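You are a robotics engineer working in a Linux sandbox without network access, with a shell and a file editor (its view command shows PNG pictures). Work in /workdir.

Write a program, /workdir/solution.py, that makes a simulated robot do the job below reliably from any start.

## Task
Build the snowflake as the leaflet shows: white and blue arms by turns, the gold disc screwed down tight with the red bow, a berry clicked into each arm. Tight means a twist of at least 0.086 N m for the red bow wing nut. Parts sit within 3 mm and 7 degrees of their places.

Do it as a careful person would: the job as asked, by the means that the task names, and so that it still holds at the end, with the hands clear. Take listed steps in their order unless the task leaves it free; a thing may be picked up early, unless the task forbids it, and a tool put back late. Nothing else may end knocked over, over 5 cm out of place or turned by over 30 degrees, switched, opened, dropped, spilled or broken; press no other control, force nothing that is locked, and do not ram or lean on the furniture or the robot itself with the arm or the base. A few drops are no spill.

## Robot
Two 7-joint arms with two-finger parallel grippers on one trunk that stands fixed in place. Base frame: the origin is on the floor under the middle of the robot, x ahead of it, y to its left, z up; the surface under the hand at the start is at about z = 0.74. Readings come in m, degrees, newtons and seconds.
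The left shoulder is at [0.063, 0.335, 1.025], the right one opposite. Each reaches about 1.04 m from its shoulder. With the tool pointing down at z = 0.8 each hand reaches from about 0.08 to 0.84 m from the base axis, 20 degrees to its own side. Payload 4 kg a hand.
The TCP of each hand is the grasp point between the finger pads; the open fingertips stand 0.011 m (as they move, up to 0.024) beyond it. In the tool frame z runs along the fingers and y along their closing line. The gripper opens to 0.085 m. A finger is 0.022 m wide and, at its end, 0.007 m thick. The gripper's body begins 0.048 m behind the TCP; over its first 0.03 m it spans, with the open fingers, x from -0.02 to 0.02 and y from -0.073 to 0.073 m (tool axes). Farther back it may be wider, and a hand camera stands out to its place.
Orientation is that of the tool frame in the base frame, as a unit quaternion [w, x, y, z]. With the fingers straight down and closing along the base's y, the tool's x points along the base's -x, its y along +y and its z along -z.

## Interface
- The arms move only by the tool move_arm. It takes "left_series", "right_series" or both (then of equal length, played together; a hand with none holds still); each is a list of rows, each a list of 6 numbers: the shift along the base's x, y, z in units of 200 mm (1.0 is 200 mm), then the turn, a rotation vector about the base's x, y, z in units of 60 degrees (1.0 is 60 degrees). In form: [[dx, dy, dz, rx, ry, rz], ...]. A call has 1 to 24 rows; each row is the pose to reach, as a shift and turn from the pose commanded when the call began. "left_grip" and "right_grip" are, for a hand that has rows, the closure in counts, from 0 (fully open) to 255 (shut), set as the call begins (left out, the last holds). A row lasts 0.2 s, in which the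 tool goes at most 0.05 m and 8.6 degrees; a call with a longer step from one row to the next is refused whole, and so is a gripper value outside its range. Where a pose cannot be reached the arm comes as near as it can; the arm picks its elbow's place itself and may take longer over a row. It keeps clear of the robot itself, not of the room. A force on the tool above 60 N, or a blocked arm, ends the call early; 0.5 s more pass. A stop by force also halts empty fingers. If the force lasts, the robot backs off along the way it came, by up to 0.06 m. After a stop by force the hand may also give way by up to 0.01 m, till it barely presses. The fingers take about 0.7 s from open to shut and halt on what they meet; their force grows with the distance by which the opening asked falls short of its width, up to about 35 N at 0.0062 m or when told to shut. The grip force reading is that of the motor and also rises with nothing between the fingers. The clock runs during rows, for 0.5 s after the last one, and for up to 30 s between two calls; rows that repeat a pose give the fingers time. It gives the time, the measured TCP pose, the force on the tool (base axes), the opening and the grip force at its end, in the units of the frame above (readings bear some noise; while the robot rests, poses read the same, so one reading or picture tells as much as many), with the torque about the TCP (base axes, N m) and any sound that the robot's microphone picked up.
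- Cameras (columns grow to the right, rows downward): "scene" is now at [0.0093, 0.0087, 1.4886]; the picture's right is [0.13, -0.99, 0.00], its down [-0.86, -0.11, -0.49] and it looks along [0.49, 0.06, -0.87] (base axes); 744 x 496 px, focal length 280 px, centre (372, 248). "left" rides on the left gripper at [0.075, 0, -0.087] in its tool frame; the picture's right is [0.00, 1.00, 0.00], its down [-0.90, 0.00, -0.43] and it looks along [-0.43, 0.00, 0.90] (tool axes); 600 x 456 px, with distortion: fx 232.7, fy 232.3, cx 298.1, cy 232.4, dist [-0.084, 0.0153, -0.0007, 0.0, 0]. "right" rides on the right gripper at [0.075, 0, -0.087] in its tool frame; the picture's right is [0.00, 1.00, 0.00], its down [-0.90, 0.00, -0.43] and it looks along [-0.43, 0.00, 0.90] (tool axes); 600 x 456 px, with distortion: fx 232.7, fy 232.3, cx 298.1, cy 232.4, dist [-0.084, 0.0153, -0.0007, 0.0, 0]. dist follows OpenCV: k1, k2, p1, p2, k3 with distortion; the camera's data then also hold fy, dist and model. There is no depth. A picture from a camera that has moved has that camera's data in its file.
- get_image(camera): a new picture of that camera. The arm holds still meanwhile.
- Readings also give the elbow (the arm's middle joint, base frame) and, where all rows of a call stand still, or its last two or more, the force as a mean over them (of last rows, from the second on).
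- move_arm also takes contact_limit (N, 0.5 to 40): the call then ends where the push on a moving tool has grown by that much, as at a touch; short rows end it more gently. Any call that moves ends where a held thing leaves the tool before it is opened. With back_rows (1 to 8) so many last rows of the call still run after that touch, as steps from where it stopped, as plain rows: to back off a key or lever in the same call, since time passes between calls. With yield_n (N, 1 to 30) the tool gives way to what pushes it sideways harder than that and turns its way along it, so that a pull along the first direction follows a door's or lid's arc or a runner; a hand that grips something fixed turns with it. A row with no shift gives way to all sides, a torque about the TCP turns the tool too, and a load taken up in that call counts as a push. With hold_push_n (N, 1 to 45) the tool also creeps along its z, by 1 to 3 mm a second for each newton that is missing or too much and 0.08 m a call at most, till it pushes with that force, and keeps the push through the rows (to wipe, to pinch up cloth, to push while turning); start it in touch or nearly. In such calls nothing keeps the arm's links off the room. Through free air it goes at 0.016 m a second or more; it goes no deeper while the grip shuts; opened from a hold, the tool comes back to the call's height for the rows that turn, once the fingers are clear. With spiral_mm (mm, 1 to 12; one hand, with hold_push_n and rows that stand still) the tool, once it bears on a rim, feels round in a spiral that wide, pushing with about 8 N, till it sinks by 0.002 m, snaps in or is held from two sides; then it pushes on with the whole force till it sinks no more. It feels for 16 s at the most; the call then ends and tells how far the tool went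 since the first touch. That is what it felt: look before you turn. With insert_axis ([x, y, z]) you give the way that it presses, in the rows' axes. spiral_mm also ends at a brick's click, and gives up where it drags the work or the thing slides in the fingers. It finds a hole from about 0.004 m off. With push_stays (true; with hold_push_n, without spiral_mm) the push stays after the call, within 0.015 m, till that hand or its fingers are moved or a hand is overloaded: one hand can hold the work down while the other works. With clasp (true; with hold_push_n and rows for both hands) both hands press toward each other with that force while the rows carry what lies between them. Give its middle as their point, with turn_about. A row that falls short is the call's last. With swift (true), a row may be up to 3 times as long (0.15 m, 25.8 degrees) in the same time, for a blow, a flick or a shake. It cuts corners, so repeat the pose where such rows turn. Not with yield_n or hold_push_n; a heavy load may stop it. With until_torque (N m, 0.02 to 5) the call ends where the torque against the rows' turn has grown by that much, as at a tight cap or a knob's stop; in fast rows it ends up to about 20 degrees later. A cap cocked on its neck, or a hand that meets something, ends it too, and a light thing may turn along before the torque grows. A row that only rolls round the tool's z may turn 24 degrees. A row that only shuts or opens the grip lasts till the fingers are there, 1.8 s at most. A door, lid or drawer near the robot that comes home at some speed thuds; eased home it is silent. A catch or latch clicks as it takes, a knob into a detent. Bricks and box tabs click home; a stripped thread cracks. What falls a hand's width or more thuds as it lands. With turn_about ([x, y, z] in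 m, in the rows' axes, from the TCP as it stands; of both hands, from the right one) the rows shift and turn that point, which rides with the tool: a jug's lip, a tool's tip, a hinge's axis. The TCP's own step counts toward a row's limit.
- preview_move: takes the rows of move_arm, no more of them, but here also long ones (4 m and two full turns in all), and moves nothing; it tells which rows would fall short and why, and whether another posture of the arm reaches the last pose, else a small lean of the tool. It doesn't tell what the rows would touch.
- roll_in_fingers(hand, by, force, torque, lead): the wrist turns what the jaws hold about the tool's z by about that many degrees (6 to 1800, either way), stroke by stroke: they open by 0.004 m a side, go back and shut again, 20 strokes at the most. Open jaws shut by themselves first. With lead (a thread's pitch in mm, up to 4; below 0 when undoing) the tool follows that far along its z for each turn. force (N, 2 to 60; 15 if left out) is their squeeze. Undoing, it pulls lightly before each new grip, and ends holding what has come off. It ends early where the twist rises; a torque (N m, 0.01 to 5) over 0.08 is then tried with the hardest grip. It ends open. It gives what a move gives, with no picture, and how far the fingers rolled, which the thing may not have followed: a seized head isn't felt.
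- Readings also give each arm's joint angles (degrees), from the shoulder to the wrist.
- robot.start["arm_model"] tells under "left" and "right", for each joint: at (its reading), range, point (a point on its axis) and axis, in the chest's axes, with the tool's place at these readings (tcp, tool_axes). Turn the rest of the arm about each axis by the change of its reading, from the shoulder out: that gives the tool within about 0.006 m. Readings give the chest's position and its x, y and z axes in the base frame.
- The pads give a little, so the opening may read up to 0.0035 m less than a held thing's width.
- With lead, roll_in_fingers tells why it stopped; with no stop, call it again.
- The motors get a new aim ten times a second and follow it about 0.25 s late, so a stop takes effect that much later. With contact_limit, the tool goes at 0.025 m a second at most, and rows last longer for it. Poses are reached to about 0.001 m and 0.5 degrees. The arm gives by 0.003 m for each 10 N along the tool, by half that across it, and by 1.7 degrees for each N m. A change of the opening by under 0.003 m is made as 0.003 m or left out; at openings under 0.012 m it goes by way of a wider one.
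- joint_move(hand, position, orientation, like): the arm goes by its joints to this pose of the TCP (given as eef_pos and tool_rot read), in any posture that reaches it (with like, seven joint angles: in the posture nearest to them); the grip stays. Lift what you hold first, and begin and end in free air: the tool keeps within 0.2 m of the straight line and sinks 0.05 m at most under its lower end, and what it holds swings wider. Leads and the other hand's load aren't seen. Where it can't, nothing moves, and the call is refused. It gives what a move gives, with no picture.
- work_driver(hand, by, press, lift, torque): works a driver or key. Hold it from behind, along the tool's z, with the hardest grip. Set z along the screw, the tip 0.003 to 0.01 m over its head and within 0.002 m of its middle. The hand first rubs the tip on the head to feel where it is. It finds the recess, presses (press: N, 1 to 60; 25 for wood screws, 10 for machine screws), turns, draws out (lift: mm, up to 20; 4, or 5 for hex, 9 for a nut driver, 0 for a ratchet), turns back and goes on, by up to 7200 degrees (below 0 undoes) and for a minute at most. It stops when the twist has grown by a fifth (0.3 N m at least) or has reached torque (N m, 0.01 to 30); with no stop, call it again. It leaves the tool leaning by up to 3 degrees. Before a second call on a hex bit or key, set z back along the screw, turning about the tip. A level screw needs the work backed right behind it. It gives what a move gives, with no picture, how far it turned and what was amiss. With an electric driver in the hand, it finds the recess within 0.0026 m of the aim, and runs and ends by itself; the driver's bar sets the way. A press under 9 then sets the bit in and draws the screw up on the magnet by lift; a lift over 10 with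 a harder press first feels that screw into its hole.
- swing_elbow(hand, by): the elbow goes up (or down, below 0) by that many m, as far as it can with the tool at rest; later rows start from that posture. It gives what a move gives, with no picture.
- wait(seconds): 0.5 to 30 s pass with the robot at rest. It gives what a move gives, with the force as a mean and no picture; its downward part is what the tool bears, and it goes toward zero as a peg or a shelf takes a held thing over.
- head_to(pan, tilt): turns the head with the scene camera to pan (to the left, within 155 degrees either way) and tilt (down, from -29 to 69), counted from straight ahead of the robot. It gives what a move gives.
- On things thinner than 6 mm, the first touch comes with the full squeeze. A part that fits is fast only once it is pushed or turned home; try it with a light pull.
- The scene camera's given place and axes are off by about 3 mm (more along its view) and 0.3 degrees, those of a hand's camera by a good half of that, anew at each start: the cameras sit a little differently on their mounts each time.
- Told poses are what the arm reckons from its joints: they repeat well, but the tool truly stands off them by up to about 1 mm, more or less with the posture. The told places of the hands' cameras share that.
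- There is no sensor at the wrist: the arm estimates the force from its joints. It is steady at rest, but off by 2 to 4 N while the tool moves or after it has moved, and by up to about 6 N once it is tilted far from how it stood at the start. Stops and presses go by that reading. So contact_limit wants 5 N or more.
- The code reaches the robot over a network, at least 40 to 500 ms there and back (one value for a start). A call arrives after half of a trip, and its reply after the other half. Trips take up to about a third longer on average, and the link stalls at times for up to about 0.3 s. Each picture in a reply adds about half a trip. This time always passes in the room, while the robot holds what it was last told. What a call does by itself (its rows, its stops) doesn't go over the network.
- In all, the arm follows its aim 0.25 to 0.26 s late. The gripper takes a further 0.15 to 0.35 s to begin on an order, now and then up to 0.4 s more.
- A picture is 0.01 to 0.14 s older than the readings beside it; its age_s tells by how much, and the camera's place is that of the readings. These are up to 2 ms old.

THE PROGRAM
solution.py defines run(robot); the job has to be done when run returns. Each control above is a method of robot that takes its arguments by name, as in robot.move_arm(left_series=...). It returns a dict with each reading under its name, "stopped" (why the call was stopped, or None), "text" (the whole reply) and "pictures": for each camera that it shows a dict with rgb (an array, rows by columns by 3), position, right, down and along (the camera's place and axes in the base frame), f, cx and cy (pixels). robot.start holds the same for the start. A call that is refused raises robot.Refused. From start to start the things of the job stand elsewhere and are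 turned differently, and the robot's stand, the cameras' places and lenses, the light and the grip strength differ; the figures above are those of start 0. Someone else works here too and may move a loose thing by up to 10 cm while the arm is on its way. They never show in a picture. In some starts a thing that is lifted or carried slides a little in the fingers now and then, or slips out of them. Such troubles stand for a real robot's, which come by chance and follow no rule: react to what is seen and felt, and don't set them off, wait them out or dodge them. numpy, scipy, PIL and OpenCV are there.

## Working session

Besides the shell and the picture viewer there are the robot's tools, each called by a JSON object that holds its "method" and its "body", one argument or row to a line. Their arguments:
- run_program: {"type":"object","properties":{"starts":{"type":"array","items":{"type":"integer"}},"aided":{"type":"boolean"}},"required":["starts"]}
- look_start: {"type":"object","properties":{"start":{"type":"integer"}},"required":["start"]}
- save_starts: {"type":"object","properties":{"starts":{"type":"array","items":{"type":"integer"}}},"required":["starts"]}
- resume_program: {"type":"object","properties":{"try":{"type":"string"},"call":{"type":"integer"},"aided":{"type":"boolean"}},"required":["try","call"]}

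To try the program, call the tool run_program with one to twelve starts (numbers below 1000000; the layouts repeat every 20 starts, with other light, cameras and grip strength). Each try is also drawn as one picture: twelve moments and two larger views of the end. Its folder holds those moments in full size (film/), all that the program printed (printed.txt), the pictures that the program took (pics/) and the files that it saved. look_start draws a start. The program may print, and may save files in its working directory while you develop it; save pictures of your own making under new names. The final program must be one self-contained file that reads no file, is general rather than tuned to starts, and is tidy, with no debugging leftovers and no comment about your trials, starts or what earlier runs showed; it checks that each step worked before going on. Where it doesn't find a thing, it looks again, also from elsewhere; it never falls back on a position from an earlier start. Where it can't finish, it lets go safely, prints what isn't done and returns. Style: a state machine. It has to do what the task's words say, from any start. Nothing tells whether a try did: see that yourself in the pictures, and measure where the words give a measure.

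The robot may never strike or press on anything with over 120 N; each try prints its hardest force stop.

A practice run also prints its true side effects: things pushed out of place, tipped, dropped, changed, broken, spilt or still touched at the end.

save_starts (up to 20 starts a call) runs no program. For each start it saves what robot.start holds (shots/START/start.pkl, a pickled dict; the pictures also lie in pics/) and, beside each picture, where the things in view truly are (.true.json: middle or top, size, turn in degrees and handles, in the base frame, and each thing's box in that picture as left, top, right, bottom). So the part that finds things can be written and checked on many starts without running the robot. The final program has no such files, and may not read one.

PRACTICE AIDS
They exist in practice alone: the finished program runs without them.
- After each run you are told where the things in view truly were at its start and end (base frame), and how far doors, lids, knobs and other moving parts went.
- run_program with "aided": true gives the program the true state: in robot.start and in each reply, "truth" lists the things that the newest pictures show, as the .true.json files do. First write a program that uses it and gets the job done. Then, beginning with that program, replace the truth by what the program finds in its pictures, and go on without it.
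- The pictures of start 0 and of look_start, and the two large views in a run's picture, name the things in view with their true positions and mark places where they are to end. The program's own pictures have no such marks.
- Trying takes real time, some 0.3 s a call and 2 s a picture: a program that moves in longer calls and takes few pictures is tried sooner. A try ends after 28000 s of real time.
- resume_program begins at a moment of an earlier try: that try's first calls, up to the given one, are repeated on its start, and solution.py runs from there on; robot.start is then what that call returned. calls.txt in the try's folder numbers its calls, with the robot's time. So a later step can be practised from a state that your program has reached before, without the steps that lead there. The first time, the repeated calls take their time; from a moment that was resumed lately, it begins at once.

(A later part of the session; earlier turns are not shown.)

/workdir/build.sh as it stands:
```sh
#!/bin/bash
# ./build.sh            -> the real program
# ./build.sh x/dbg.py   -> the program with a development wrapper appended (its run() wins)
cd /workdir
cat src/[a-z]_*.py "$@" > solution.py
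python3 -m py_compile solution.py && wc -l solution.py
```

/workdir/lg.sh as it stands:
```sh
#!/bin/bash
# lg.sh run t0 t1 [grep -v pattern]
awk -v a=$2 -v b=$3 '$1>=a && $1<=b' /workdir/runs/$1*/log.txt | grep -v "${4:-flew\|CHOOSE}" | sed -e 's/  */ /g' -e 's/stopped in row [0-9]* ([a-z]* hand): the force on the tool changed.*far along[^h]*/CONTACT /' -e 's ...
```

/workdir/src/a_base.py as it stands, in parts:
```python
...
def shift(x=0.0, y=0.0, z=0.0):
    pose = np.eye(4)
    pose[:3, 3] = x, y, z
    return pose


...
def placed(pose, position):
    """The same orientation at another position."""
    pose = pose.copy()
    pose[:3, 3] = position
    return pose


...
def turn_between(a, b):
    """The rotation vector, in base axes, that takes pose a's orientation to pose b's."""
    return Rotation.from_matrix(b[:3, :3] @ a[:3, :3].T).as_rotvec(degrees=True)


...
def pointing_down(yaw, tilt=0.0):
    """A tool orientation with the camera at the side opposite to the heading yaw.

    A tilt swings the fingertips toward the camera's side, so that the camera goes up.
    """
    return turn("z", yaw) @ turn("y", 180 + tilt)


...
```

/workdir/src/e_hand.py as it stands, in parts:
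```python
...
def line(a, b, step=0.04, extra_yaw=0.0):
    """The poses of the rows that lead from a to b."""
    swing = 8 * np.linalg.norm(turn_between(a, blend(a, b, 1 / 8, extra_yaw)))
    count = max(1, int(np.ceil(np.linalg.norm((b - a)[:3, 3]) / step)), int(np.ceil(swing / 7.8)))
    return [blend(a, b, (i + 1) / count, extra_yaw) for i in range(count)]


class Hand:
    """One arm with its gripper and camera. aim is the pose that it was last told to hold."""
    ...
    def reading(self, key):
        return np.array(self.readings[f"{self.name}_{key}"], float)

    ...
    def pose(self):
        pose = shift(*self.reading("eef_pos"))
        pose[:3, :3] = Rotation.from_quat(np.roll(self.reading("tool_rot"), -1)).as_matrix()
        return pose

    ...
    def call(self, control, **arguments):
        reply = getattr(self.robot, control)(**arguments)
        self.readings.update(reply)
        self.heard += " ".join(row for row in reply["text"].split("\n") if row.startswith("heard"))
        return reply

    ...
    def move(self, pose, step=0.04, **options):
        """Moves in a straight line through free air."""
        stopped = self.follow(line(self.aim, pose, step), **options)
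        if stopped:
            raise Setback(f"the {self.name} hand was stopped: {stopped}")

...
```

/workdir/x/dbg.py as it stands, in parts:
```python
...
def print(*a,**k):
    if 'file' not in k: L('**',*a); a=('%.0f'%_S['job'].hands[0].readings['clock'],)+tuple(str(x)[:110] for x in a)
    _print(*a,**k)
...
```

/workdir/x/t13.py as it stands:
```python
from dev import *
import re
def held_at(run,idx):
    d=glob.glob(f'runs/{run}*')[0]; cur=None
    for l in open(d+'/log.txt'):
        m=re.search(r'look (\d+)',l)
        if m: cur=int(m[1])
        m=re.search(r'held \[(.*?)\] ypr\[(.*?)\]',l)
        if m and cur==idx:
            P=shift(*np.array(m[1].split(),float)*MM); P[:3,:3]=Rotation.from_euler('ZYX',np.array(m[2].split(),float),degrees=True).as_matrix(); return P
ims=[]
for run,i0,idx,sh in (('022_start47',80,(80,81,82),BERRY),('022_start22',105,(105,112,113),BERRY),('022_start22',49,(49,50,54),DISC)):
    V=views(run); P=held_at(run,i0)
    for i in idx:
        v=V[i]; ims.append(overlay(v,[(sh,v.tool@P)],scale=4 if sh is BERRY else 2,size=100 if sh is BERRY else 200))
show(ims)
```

View /workdir/o.png

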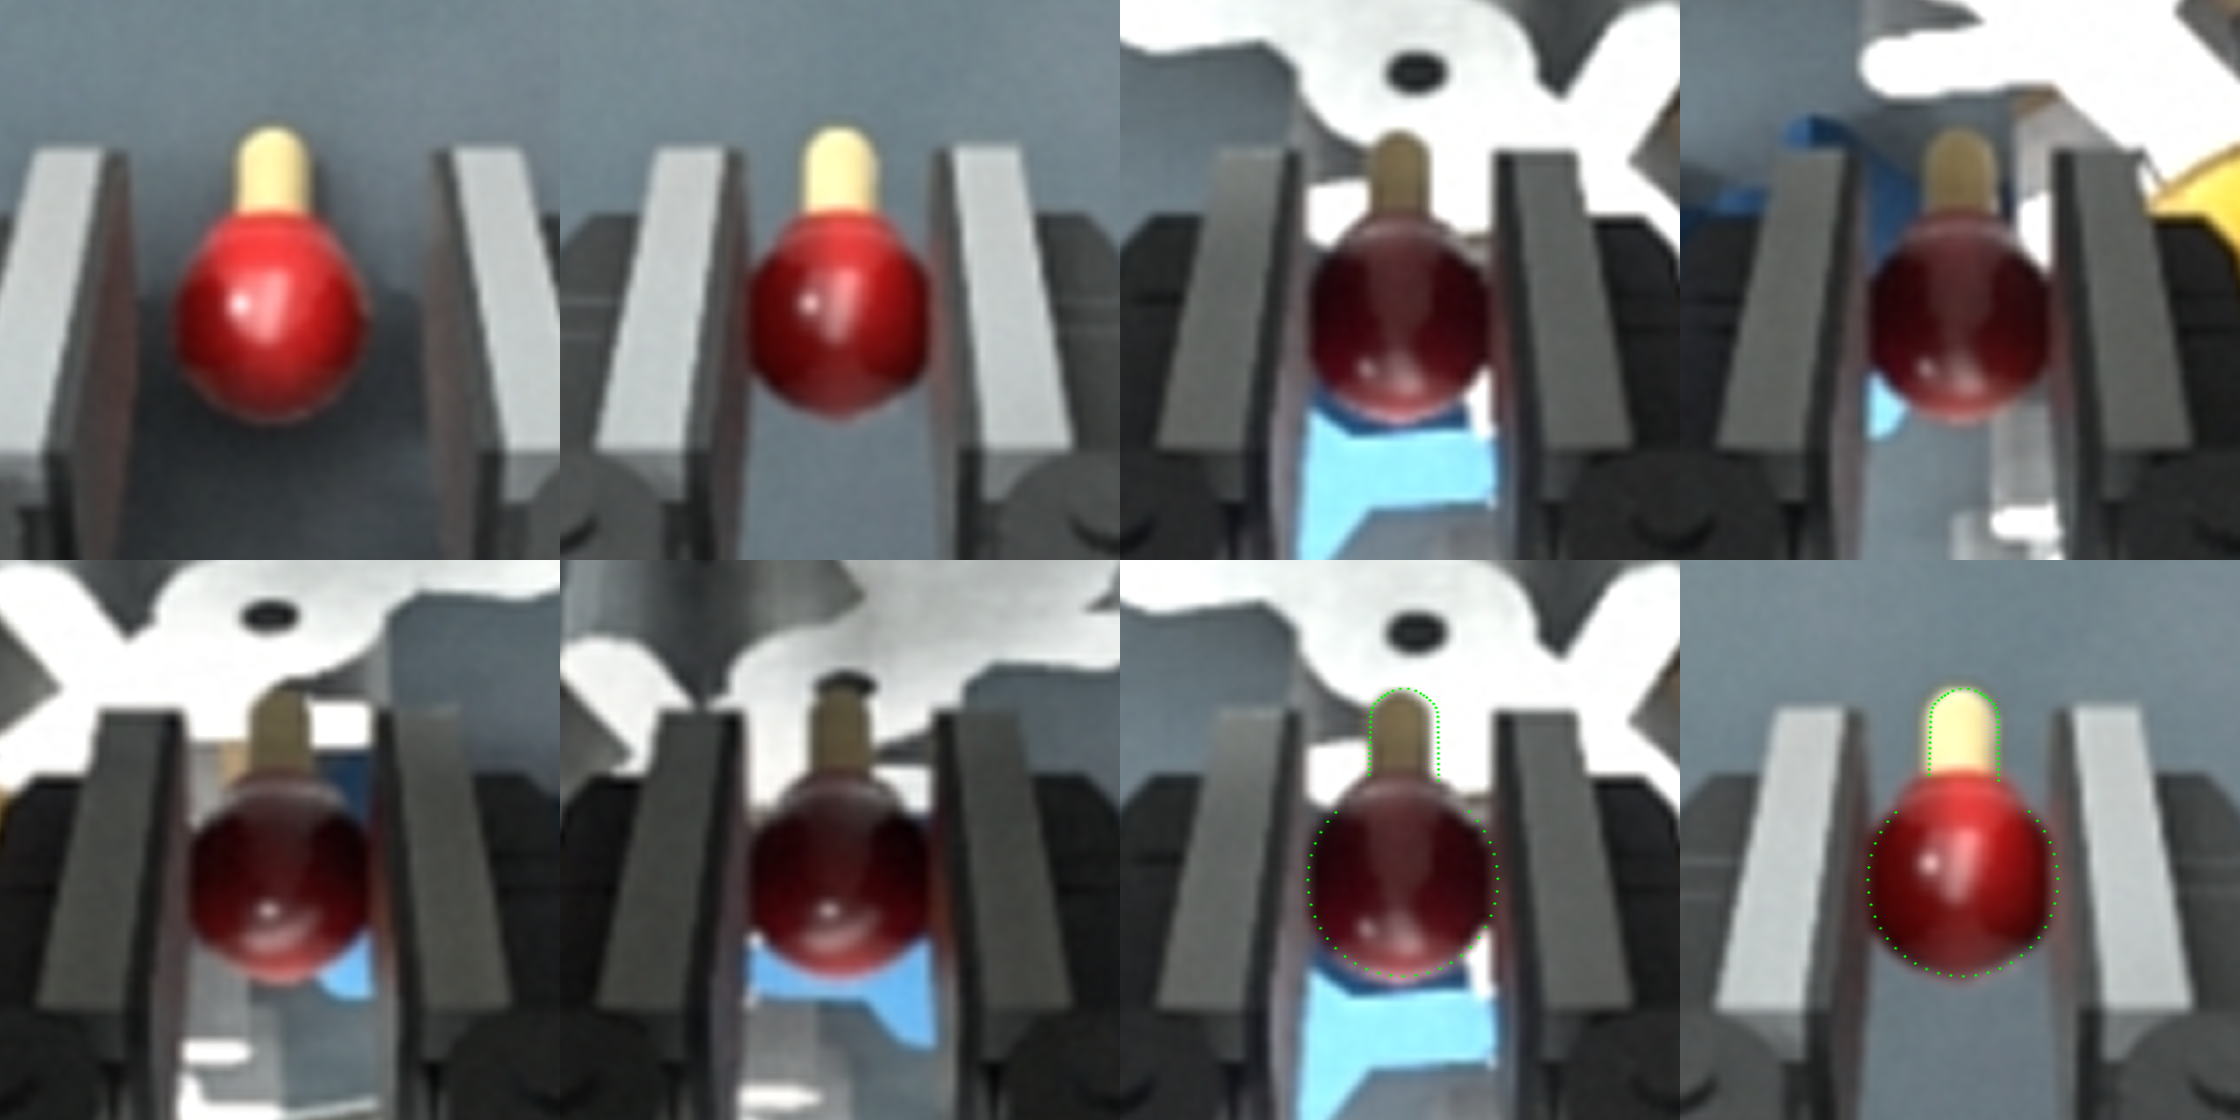

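```bash
cd /workdir && grep -n "held" runs/022_start22/log.txt | sed -n '1,400p' | awk 'NR>22 && NR<60' | cut -c1-150; grep -n "look 10[4-7] \|look 11[0-4] " runs/022_start22/log.txt | cut -c1-150
```

```text
230: 310.1    held [-0.  -0.4 29.2] ypr[  0.3  -0.3 179.9] m 0.53 [0.68 0.21]
233: 311.6    held [-0.  -0.3 29.1] ypr[  0.3   0.1 179.3] m 0.61 [0.82 0.17]
236: 313.1    held [-0.  -0.3 29.1] ypr[  0.3   0.2 179.3] m 0.60 [0.8  0.17]
256: 334.7    held [-0.5 -0.2 28.4] ypr[ -88.7   -0.3 -177.9] m 0.75 [0.75]
260: 340.5    held [-0.4  0.3 28.4] ypr[ -90.9   -3.1 -178. ] m 0.76 [0.76]
263: 342.0    held [-0.3  0.2 28.5] ypr[ -90.9   -3.  -179.3] m 0.78 [0.78]
266: 343.5    held [-0.3  0.2 28.6] ypr[ -90.7   -2.6 -179.8] m 0.78 [0.78]
269: 345.0    held [-0.3  0.4 28.6] ypr[ -91.5   -3.9 -179.5] m 0.79 [0.79]
353: 647.6    held [-0.2 -0.5 18.5] ypr[ -0.2  -0.4 179.7] m 0.80 [0.71 1.  ]
357: 651.0    held [-0.4 -0.6 18.7] ypr[ -0.1  -2.  179.5] m 0.78 [0.79 0.75]
360: 652.4    held [-0.4 -0.6 18.7] ypr[  -0.1   -0.2 -180. ] m 0.73 [0.81 0.57]
394: 714.2    held [-6.4 -0.4 20.1] ypr[-179.8  -18.2  179.5] m 0.92 [0.83 1.  ]
398: 719.6    held [-6.8 -0.6 19.7] ypr[-179.9  -15.8  180. ] m 0.56 [0.57 0.55]
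401: 721.1    held [-9.1 -0.5 22.2] ypr[180.  -26.8 179.5] m 0.42 [0.63 0.25]
404: 723.0    held [-10.5  -0.6  24.4] ypr[ 180.   -26.2 -179. ] m 0.42 [0.63 0.25]
407: 724.6    held [-10.5  -0.4  24.3] ypr[ 180.   -27.2 -179.3] m 0.41 [0.63 0.23]
432: 754.4    held [ 3.6 -0.4 20.4] ypr[-176.2  -85.   175.8] m 0.87 [0.7 1. ]
456: 796.7    held [ 2.4 -0.5 20. ] ypr[ 178.7  -72.8 -178.1] m 0.91 [0.79 1.  ]
480: 836.4    held [ 2.6 -0.6 20.6] ypr[ 178.7  -73.5 -179.3] m 0.87 [0.7 1. ]
499: 870.1    held [-7.3 -0.5 20.3] ypr[-179.9  -18.2 -179.6] m 0.80 [0.61 0.95]
503: 878.3    held [-7.3 -0.4 20. ] ypr[-179.9  -17.3 -179.5] m 0.59 [0.51 0.67]
509: 881.8    held [-10.3  -0.5  23.6] ypr[-180.   -22.7 -179.3] m 0.69 [0.54 0.8 ]
515: 884.5    held [-10.3  -0.5  23.5] ypr[ 180.   -23.6 -179.5] m 0.70 [0.57 0.8 ]
520: 887.7    held [-10.4  -0.4  23.5] ypr[ 179.9  -23.1 -179.6] m 0.68 [0.71 0.65]
523: 889.1    held [-8.7 -0.5 21.7] ypr[ 179.9  -21.8 -179.5] m 0.41 [0.6  0.25]
526: 890.8    held [-8.9 -0.6 21.6] ypr[ 179.8  -21.9 -178.7] m 0.48 [0.69 0.32]
595:1021.6    held [ 1.7 -0.5 18.5] ypr[-176.5  -89.6  175.9] m 0.92 [0.83 1.  ]
614:1054.5    held [-5.4 -0.5 20.3] ypr[-179.9  -18.  -179.7] m 0.82 [0.67 0.95]
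618:1063.4    held [-5.7 -0.6 20.1] ypr[-179.8  -17.4 -179.2] m 0.65 [0.46 0.82]
621:1064.9    held [-5.7 -0.3 20.1] ypr[-179.8  -18.8 -179.8] m 0.62 [0.49 0.73]
698:1172.3    held [ 0.6 -0.4 20.5] ypr[  -0.4  -72.7 -177.3] m 0.58 [0.86 0.17]
1003:1528.3    held [ 2.9 -0.2 19.8] ypr[-177.   -86.2  177.2] m 0.73 [0.53 0.89]
489: 848.0   look 104 call 525 left [ 497.4 -121.4  824.4] ypr[  29.2  -55.2 -179.4] gap 0.0236
496: 866.8   look 105 call 530 left [ 498.6 -121.4  773.9] ypr[  30.4  -55.1 -179.9] gap 0.0245
498: 870.1   look 106 call 533 left [ 498.4 -122.1  824.1] ypr[  30.4  -55.1 -179.9] gap 0.0151
502: 878.3   look 107 call 536 left [477.7 111.5 813.7] ypr[-139.7   17.6 -179.5] gap 0.0151
514: 884.5   look 110 call 542 left [480.  110.3 835.4] ypr[-139.7   17.7 -179.5] gap 0.0151
519: 887.7   look 111 call 544 left [474.8 107.3 812.9] ypr[-139.8   23.1 -178.7] gap 0.0151
522: 889.1   look 112 call 546 left [474.5 107.3 805.8] ypr[-139.8   23.1 -178.7] gap 0.0151
525: 890.8   look 113 call 548 left [475.4 108.3 804.6] ypr[-139.8   23.1 -178.7] gap 0.0151
531: 899.0   look 114 call 553 left [475.9 108.3 838.2] ypr[-139.6   23.  -178.5] gap 0.0236
```

```bash
cd /workdir && sed -i "s/('022_start22',105,(105,112,113),BERRY)/('022_start33',105,(105,112,113),BERRY)/" x/t13.py && ./py x/t13.py; ./lg.sh 022_start33 850 900 | head -70
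```

```text
 853.7 look 118 call 547 left [411.4 97.6 814.6] ypr[62.7 38.9 -175.9] gap 0.0151
 853.7 held [-15.7 -1.1 36.1] ypr[-180. -40.3 -178.9] m 0.61 [0.7 0.55]
 853.7 seat ('berry', 2) [391.7 70.1 773.9] ypr[0. 0. 0.] m 0.90 seen 0.85
 855.1 look 119 call 549 left [411.6 98.8 805.3] ypr[62.7 39. -175.8] gap 0.0151
 855.1 held [-19.9 -1. 39.1] ypr[180. -39.2 176.4] m 0.43 [0.67 0.25]
 855.1 seat ('berry', 2) [391.5 70.2 773.8] ypr[0. 0. 0.] m 0.92 seen 0.68
 856.7 look 120 call 551 left [411.2 104.9 806.2] ypr[57.1 39.1 175.6] gap 0.0151
 856.7 ** place: the berry is not in the fingers
 856.7 RECOVER call 551 cpu 70
 858.4 look 121 call 553 left [411.5 104.3 834.9] ypr[57.1 39.1 175.6] gap 0.0151
 858.4 held [-22.3 -1.1 43.5] ypr[179.7 -37.8 169.2] m 0.46 [0.65 0.32]
 858.4 saw missing ['berry']
 858.4 PLACE call 553 cpu 71
 871.0 sink 24.0 of 25.0 [2.3 2.9 1.7] None heard: snap
 872.4 grip 24.0 -> 23.1 0.1
 874.0 plan berry [441.7 -165.3 757.3] ypr[60.5 70.9 0.7] dinf left cost 1.7 g0.0 key ('berry', 0) tool [448.4 -153.9 773.7] ypr[-120.3 -55. -180. ] place [511. -1.5 774.4] ypr[-80. 0. 0.]
 874.0 APPROACH call 558 cpu 72
 880.4 ** approach: the left hand was stopped: it has no way to go
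 880.4 RECOVER call 559 cpu 72
 881.6 look 122 call 561 left [360.4 448.3 1000.4] ypr[0.1 -0. -180. ] gap 0.0848
 881.6 saw ber[562, 248, 757]t73 ber[550, 303, 756]t91 ber[506, 245, 757]t91 ber[345, -26, 757]t90 missing []
 881.6 plan berry [562.4 248.2 756.6] ypr[45.7 73. -0.1] d0.20 left cost 19.8 g3.0 key None tool [562.4 244.8 775.6] ypr[-0. 0. 180.] place [443.8 164.7 757.1] ypr[-90. 73. 0.]
 881.6 APPROACH call 561 cpu 75
 889.0 look 123 call 563 left [563.2 243.1 825. ] ypr[0.1 0.1 179.6] gap 0.0296
 889.0 saw ber[563, 247, 757]t90 ber[551, 301, 757]t90 ber[506, 243, 757]t90 missing []
 889.0 plan berry [562.8 247.2 756.6] ypr[51.8 89.8 4.9] d0.17 left cost 18.9 g3.0 key None tool [562.8 243.5 775.6] ypr[-0. 0. 180.] place [443.8 164.7 757.1] ypr[-90. 89.8 0. ]
 889.0 PICK call 563 cpu 76
 894.6 ** pick: the left hand was stopped: it has no way to go
 894.6 RECOVER call 564 cpu 77
 895.8 look 124 call 566 left [360.5 448.2 1000. ] ypr[0.1 0.2 179.6] gap 0.0853
 895.8 saw ber[563, 247, 757]t90 ber[551, 301, 757]t90 ber[506, 243, 757]t90 ber[345, -26, 757]t124 missing []
 895.8 plan berry [506.3 243.3 756.5] ypr[-69.3 89.9 176.4] d0.20 left cost 21.0 g4.4 key None tool [499.3 238. 775.5] ypr[-0. 0. 180.] place [443.8 164.7 757.1] ypr[-0. 89.9 180. ]
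 895.8 APPROACH call 566 cpu 79
```

View /workdir/o.png

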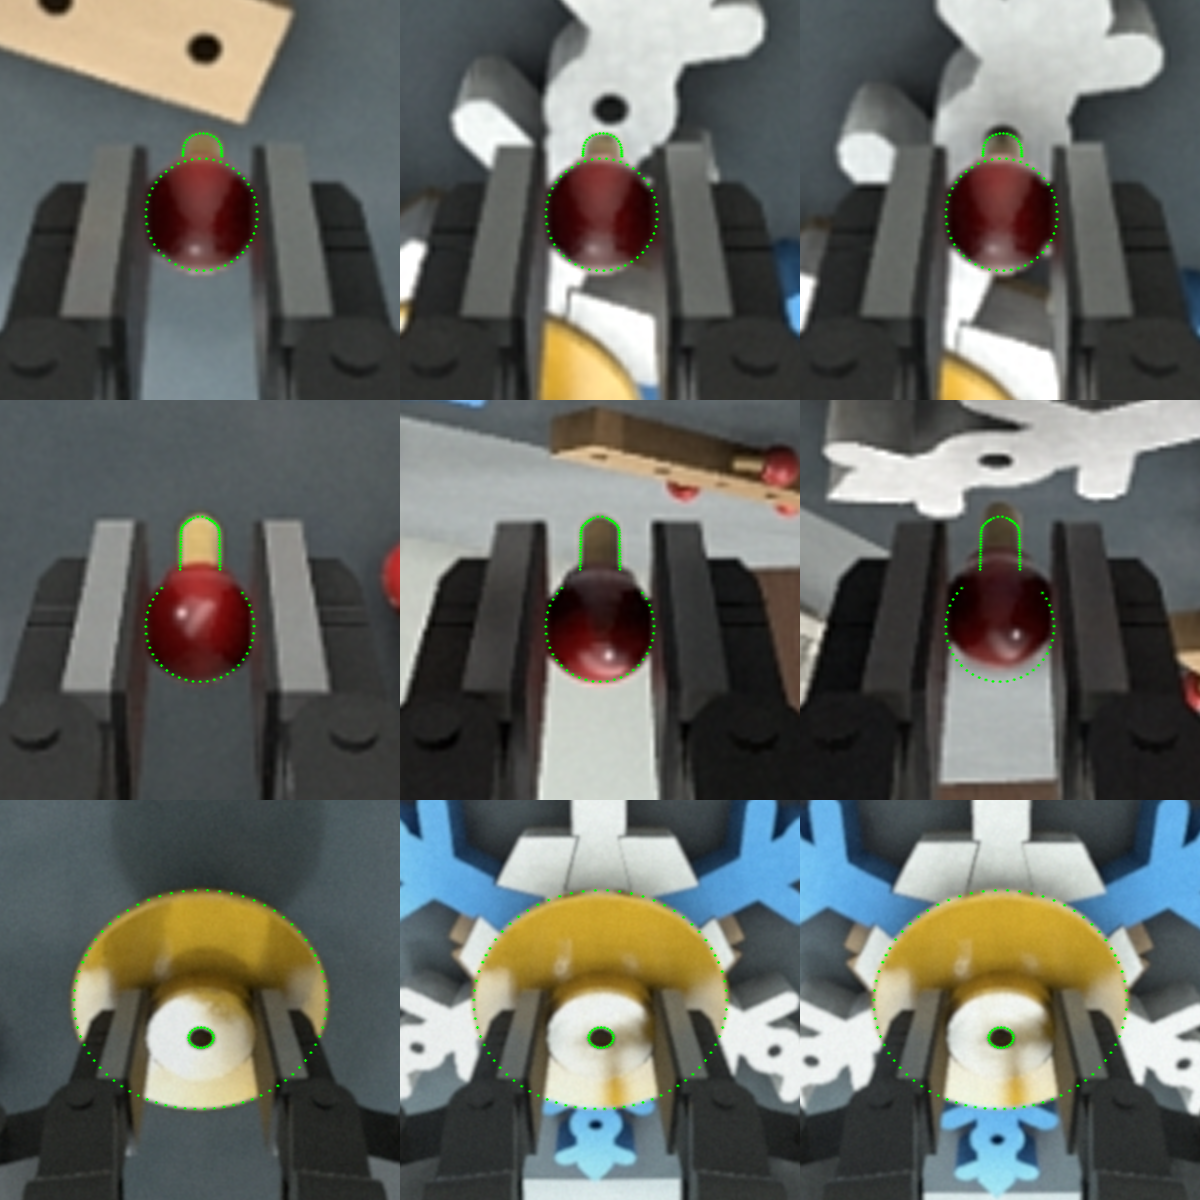

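```bash
cd /workdir && for r in 022_start47 022_start33 022_start22; do echo == $r; grep -B4 "no way to go" runs/$r/log.txt | grep "flew\|no way\|repose" | sed -e 's/  */ /g' | cut -c1-150 | head -12; done; grep -c repose runs/022*/log.txt; grep "flew" runs/022_start47/log.txt | sed -e 's/  */ /g' | awk 'NR>14 && NR<45' | cut -c1-140
```

```text
== 022_start47
 806.3 ** place: the left hand was stopped: it has no way to go
 808.0 ** place: the left hand was stopped: it has no way to go
 809.9 ** place: the left hand was stopped: it has no way to go
 894.5 ** place: the right hand was stopped: it has no way to go
1301.0 flew right [ 360.6 -450.5 999.8] ypr[ 0.1 -0.3 180. ] [ 13. 5. 38. 111. -4. 64. 27.]
1301.0 ** approach: the right hand was stopped: it has no way to go
1302.0 ** approach: the right hand was stopped: it has no way to go
1304.9 ** approach: the right hand was stopped: it has no way to go
1307.6 ** approach: the right hand was stopped: it has no way to go
1903.2 flew right [ 360.1 -450.3 999.9] ypr[ -0. 0.2 179.5] [ 34. 7. 63. 111. -7. 65. 32.]
1903.2 ** approach: the right hand was stopped: it has no way to go
1904.3 ** approach: the right hand was stopped: it has no way to go
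== 022_start33
 880.4 flew left [ 359.4 449.9 1000.3] ypr[ 0.1 -0.1 -179.9] [-79. 15. -68. 109. 15. 66. 5.]
 880.4 ** approach: the left hand was stopped: it has no way to go
 894.6 flew left [359.5 449.7 999.9] ypr[ 0.1 0.1 179.7] [-79. 15. -69. 108. 15. 67. 4.]
 894.6 ** pick: the left hand was stopped: it has no way to go
1032.0 ** place: the left hand was stopped: it has no way to go
1033.6 ** place: the left hand was stopped: it has no way to go
1569.1 flew left [359.4 449.9 999.6] ypr[ -0.3 -0.3 -179.8] [-79. 15. -69. 109. 15. 66. 5.]
1569.1 ** approach: the left hand was stopped: it has no way to go
1570.2 ** approach: the left hand was stopped: it has no way to go
1573.7 ** approach: the left hand was stopped: it has no way to go
1577.2 ** approach: the left hand was stopped: it has no way to go
1580.8 ** approach: the left hand was stopped: it has no way to go
== 022_start22
 881.8 ** place: the left hand was stopped: it has no way to go
1081.0 flew right [ 360. -450.3 1000. ] ypr[ 0. -0.2 180. ] [-74. 12. -61. 109. 12. 66. 9.]
1081.0 ** place: the right hand was stopped: it has no way to go
1082.2 ** approach: the left hand was stopped: it has no way to go
1086.9 ** approach: the left hand was stopped: it has no way to go
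1247.9 flew left [ 360. 449.7 1000.1] ypr[ -0.1 -0.2 179.8] [-83. 19. -77. 108. 20. 68. -1.]
1247.9 ** approach: the left hand was stopped: it has no way to go
runs/022_start22/log.txt:0
runs/022_start33/log.txt:2
runs/022_start47/log.txt:0
 73.9 flew right [ 359.8 -449.9 999.8] ypr[ 0.1 -0.3 -179.9] [-48. 7. -29. 109. 3. 64. 18.]
 78.9 flew left [532. 340.4 821.7] ypr[ 100.4 9.6 -178.6] [ 27. 50. 58. 100. -56. 66. -47.]
 84.1 flew left [360.3 450.1 999.5] ypr[ 0.2 -0.1 179.8] [ 28. 7. 56. 111. -6. 65. 31.]
 89.0 flew left [530.7 340.9 817.1] ypr[ 100.2 9.1 -178.3] [ 27. 50. 58. 100. -56. 66. -47.]
 102.9 flew left [443.4 10.6 799.9] ypr[-60. 0.1 179.9] [ 54. 44. 24. 95. -22. 46. 39.]
 111.9 flew left [457.5 114.5 823.3] ypr[ 0.2 -0.2 180. ] [ 56. 40. 42. 104. -35. 49. 3.]
 114.9 flew left [458.6 113.5 823. ] ypr[ 0.1 0.3 -180. ] [ 55. 41. 42. 104. -35. 50. 3.]
 124.7 flew left [550.6 -50.7 800.2] ypr[ 0.2 0.9 179.8] [ 54. 60. 38. 64. -36. 68. -17.]
 135.5 flew left [ 360.1 450. 1000.3] ypr[ 0. -0.2 179.9] [ 32. 7. 61. 112. -7. 65. 32.]
 139.2 flew right [ 458.7 -284.9 822.3] ypr[ 0.5 0.5 -179.8] [-12. 34. -26. 112. 23. 40. -27.]
 141.8 flew right [ 458.4 -286. 822.6] ypr[ 0. 0. -179.8] [-12. 34. -26. 112. 23. 39. -28.]
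 154.1 flew right [ 443.8 -111.9 800.4] ypr[-119.9 0.3 179.9] [ 35. 37. 8. 107. -8. 37. -141.]
 166.1 flew right [ 477. -185.2 823.2] ypr[ 15.3 -0.3 -179.7] [ -1. 38. -30. 105. 26. 44. -27.]
 168.6 flew right [ 477.9 -184.1 822.1] ypr[ 15.3 -0.3 -179.7] [ -1. 38. -30. 104. 26. 44. -27.]
 180.7 flew right [408. -50.3 800.7] ypr[ 0.9 0. 179.9] [ 24. 40. -22. 104. 22. 40. -58.]
 190.7 flew right [494.9 196.3 822.6] ypr[ 25.2 -0.2 180. ] [ 43. 66. -26. 40. 24. 77. -35.]
 193.6 flew right [494.8 197.1 822.6] ypr[ 25.2 -0.2 180. ] [ 43. 66. -26. 40. 24. 77. -35.]
 206.6 flew right [ 513.8 -111.7 799.7] ypr[ 120.7 0.5 -179.5] [ -2. 54. -49. 92. 47. 58. 58.]
 217.3 flew right [ 360.2 -450.2 1000. ] ypr[ 0. 0.1 -179.5] [-54. 8. -35. 109. 4. 65. 17.]
 221.8 flew right [ 511.3 -390.4 821.9] ypr[ 98.3 -0.2 180. ] [-37. 46. -47. 101. 42. 52. 70.]
 227.5 flew right [ 360.5 -450.5 1000. ] ypr[ -0.1 0. -179.7] [-53. 7. -34. 109. 4. 65. 17.]
 232.2 flew right [ 511.4 -390.3 822.8] ypr[ 98.2 -0.2 -179.4] [-37. 46. -48. 101. 42. 53. 70.]
 243.7 flew right [513.4 9.8 799.6] ypr[ 60.5 0. -179.2] [ 20. 54. -33. 77. 30. 58. 3.]
 253.2 flew right [ 580.1 -239.8 827.9] ypr[ 60.2 0.1 179.9] [-10. 48. -36. 86. 32. 56. 26.]
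 256.4 flew right [ 580.8 -240.6 828.1] ypr[ 60.1 0.2 -179.7] [-10. 48. -36. 85. 31. 57. 26.]
 266.3 flew right [478.5 -52.1 828.7] ypr[ 60.1 -0.1 -179.5] [ 13. 45. -35. 91. 30. 53. 3.]
 278.9 flew right [ 395.7 -363.1 825.3] ypr[ 85.4 -0.3 -180. ] [-38. 33. -44. 123. 38. 38. 53.]
 281.5 flew right [ 396. -362.8 825.3] ypr[ 85.2 0.2 -179.5] [-37. 33. -44. 123. 38. 39. 53.]
 295.5 flew right [478.3 -51.1 824.8] ypr[ 154.2 0.3 -179.4] [ 4. 54. -55. 91. 49. 63. 82.]
 319.1 flew right [476.5 -53.6 809.2] ypr[ 125.1 -0.2 -179.5] [ 7. 52. -47. 92. 43. 56. 58.]
```

```bash
cd /workdir && cat > x/e18.py <<'E'


def run(robot):
    import time
    readings = dict(robot.start)
    L, R = [Hand(robot, n, readings) for n in ("left", "right")]
    def st(h, tag): print(tag, round(readings["clock"],1), (h.pose[:3,3]*1e3).round(1), np.degrees(h.joints).round(), h.reading("elbow").round(2), flush=True)
    def rows(h, poses): return [[*(p - h.aim)[:3, 3] / 0.2, *turn_between(h.aim, p) / 60] for p in poses]
    R.move(R.parking); st(R, "R park")
    L.move(L.parking); st(L, "L park")
    r = L.call("swing_elbow", hand="left", by=0.3); st(L, "swing"); print(r["text"][:300])
    goal = placed(pointing_down(280, 0), [0.53, 0.3, 0.9])
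    r = robot.preview_move(left_series=rows(L, line(L.aim, goal)[1::2])); print({k: (v if k != "pictures" else 0) for k, v in r.items()})
    L.move(goal); st(L, "goal")
    r = L.call("swing_elbow", hand="left", by=0.3); st(L, "swing"); print(r["text"][:300])
    L.move(shift(z=-0.03) @ L.aim); st(L, "down")
    goal = placed(pointing_down(20, 0), [0.53, 0.3, 0.9])
    r = robot.preview_move(left_series=rows(L, line(L.aim, goal)[1::2])); print(r["text"])
    ps = [placed(pointing_down(280 + a, 0), [0.53, 0.3, 0.87]) for a in range(20, 300, 20)]
    rr = [[0, 0, 0, 0, 0, a / 60] for a in range(20, 300, 20)]
    r = robot.preview_move(left_series=rr); print({k: (v if k != "pictures" else 0) for k, v in r.items()})
    r = robot.preview_move(left_series=[[0.5,0,0,0,0,0],[1.0,0,0,0,0,0],[2.0,0,0,0,0,0],[3.0,0,0,0,0,0]]); print(r["text"])
    goal = placed(pointing_down(100, -55), [0.45, 0.2, 0.9])
    L.move(goal); st(L, "tilted")
    r = L.call("swing_elbow", hand="left", by=0.3); st(L, "swing"); print(r["text"][:300])
    L.move(L.parking); st(L, "park")
E
./build.sh x/e18.py
```

```text
1999 solution.py
```

{"method": "run_program", "body": {
  "starts": [0]
}}

```text
start 0: the program ran to its end; ended at 29 s after 16 calls; force stops 0; side effects: none; picture: runs/023_start0/film.png
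truly, at the start (base frame, m): white snowflake arm middle [0.359, 0.386, 0.749], turned 97.0 degrees; blue snowflake arm middle [0.36, 0.235, 0.758], turned -90.0 degrees; white snowflake arm middle [0.36, 0.165, 0.758], turned -90.0 degrees; blue snowflake arm middle [0.346, -0.116, 0.758], turned -147.0 degrees; white snowflake arm middle [0.359, -0.235, 0.758], turned -90.0 degrees; blue snowflake arm middle [0.318, -0.333, 0.758], turned -173.0 degrees; gold cover disc middle [0.48, -0.19, 0.756], turned -90.0 degrees; red berry peg middle [0.464, 0.376, 0.746], turned 86.0 degrees; red berry peg middle [0.502, 0.276, 0.757], turned 70.0 degrees; red berry peg middle [0.58, 0.321, 0.746], turned -148.0 degrees; red berry peg middle [0.476, -0.054, 0.757], turned -78.0 degrees; red berry peg middle [0.416, -0.079, 0.757], turned 156.0 degrees; red berry peg middle [0.478, 0.175, 0.765], turned -90.0 degrees; red bow wing nut middle [0.501, -0.264, 0.756], turned 73.0 degrees; snowflake hub middle [0.378, 0.0, 0.769], turned -90.0 degrees; snowflake work board middle [0.388, 0.0, 0.751], turned -90.0 degrees
truly, at the end (base frame, m): white snowflake arm middle [0.359, 0.386, 0.749], turned 97.0 degrees; blue snowflake arm middle [0.36, 0.235, 0.758], turned -90.0 degrees; white snowflake arm middle [0.36, 0.165, 0.758], turned -90.0 degrees; blue snowflake arm middle [0.346, -0.116, 0.758], turned -147.0 degrees; white snowflake arm middle [0.359, -0.235, 0.758], turned -90.0 degrees; blue snowflake arm middle [0.318, -0.333, 0.758], turned -173.0 degrees; gold cover disc middle [0.48, -0.19, 0.756], turned -90.0 degrees; red berry peg middle [0.464, 0.376, 0.746], turned 86.0 degrees; red berry peg middle [0.502, 0.276, 0.757], turned 70.0 degrees; red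 berry peg middle [0.58, 0.321, 0.746], turned -148.0 degrees; red berry peg middle [0.476, -0.054, 0.757], turned -78.0 degrees; red berry peg middle [0.416, -0.079, 0.757], turned 156.0 degrees; red berry peg middle [0.478, 0.175, 0.765], turned -90.0 degrees; red bow wing nut middle [0.501, -0.264, 0.756], turned 73.0 degrees; snowflake hub middle [0.378, 0.0, 0.769], turned -90.0 degrees; snowflake work board middle [0.388, 0.0, 0.751], turned -90.0 degrees
_force: 0.0
left_joint angles: [30.8, 69.6, 126.0, 102.7, -58.9, 117.4, -175.6]
left_elbow: [0.4079, 0.141
{'stopped': None, 'text': 'left hand would fall short: row 1, 2, 3, 4, 5, 6 (row 1: joint 6, 7 at its end (1 is at the shoulder); short by 0.038 m and 16.0 degrees; another posture of the arm reaches the last pose)', 'left hand would fall short': 'row 1, 2, 3, 4, 5, 6 (row 1: joint 6, 7 at its end (1 is at the shoulder); short by 0.038 m and 16.0 degrees; another posture of the arm reaches the last pose)', 'pictures': 0}
goal 12.2 [430.7 421.7 996.9] [  31.   70.  126.  103.  -59.  117. -176.] [0.41 0.14 1.17]
swing 13.4 [430.7 421.7 996.9] [  31.   70.  126.  103.  -59.  117. -176.] [0.41 0.14 1.17]
clock: 13.4
left_eef_pos: [0.4307, 0.4217, 0.9969]
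left_tool_rot: [0.001, -0.655, 0.755, 0.0]
left_force: [0.8, -1.5, 0.3]
left_wrist_torque: [0.17, 0.15, 0.18]
left_finger_gap: 0.0851
left_grip_force: 0.0
left_joint angles: [30.8, 69.6, 126.0, 102.7, -58.9, 117.4, -175.6]
left_elbow: [0.4079, 0.141
down 14.4 [430.3 422.  966.9] [  32.   71.  123.  106.  -60.  114. -176.] [0.41 0.13 1.15]
left hand would fall short: row 1, 2, 3, 4, 5, 6 (row 1: joint 6, 7 at its end (1 is at the shoulder); short by 0.004 m and 13.0 degrees; another posture of the arm reaches the last pose)
{'stopped': None, 'text': 'left hand would fall short: row 1, 2, 3, 4, 5, 6, 7, 8, 9, 10 (row 1: joint 6, 7 at its end (1 is at the shoulder); short by 0.001 m and 17.0 degrees; another posture of the arm reaches the last pose)', 'left hand would fall short': 'row 1, 2, 3, 4, 5, 6, 7, 8, 9, 10 (row 1: joint 6, 7 at its end (1 is at the shoulder); short by 0.001 m and 17.0 degrees; another posture of the arm reaches the last pose)', 'pictures': 0}
left hand would fall short: row 1, 2, 3, 4 (row 1: joint 6, 7 at its end (1 is at the shoulder); short by 0.088 m and 0.0 degrees; no clear posture reaches the last pose from here)
tilted 22.2 [350.5 321.8 996.7] [ 81.  46.  71. 108.   9.  76. -94.] [0.12 0.03 1.32]
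swing 24.8 [350.7 321.6 997.1] [  55.   30.   26.  107.   28.   86. -123.] [0.18 0.16 1.39]
clock: 24.8
left_eef_pos: [0.3507, 0.3216, 0.9971]
left_tool_rot: [-0.398, 0.67, 0.582, 0.235]
left_force: [0.5, -1.0, 0.2]
left_wrist_torque: [-0.3, 0.38, 0.69]
left_finger_gap: 0.0851
left_grip_force: 0.0
left_joint angles: [55.4, 29.6, 25.7, 106.8, 27.6, 85.7, -122.5]
left_elbow: [0.185, 0.16, 1.
park 29.0 [ 261.1  570.6 1096.7] [   8.   -2.   58.   98.    1.   83. -112.] [0.05 0.34 1.45]
```

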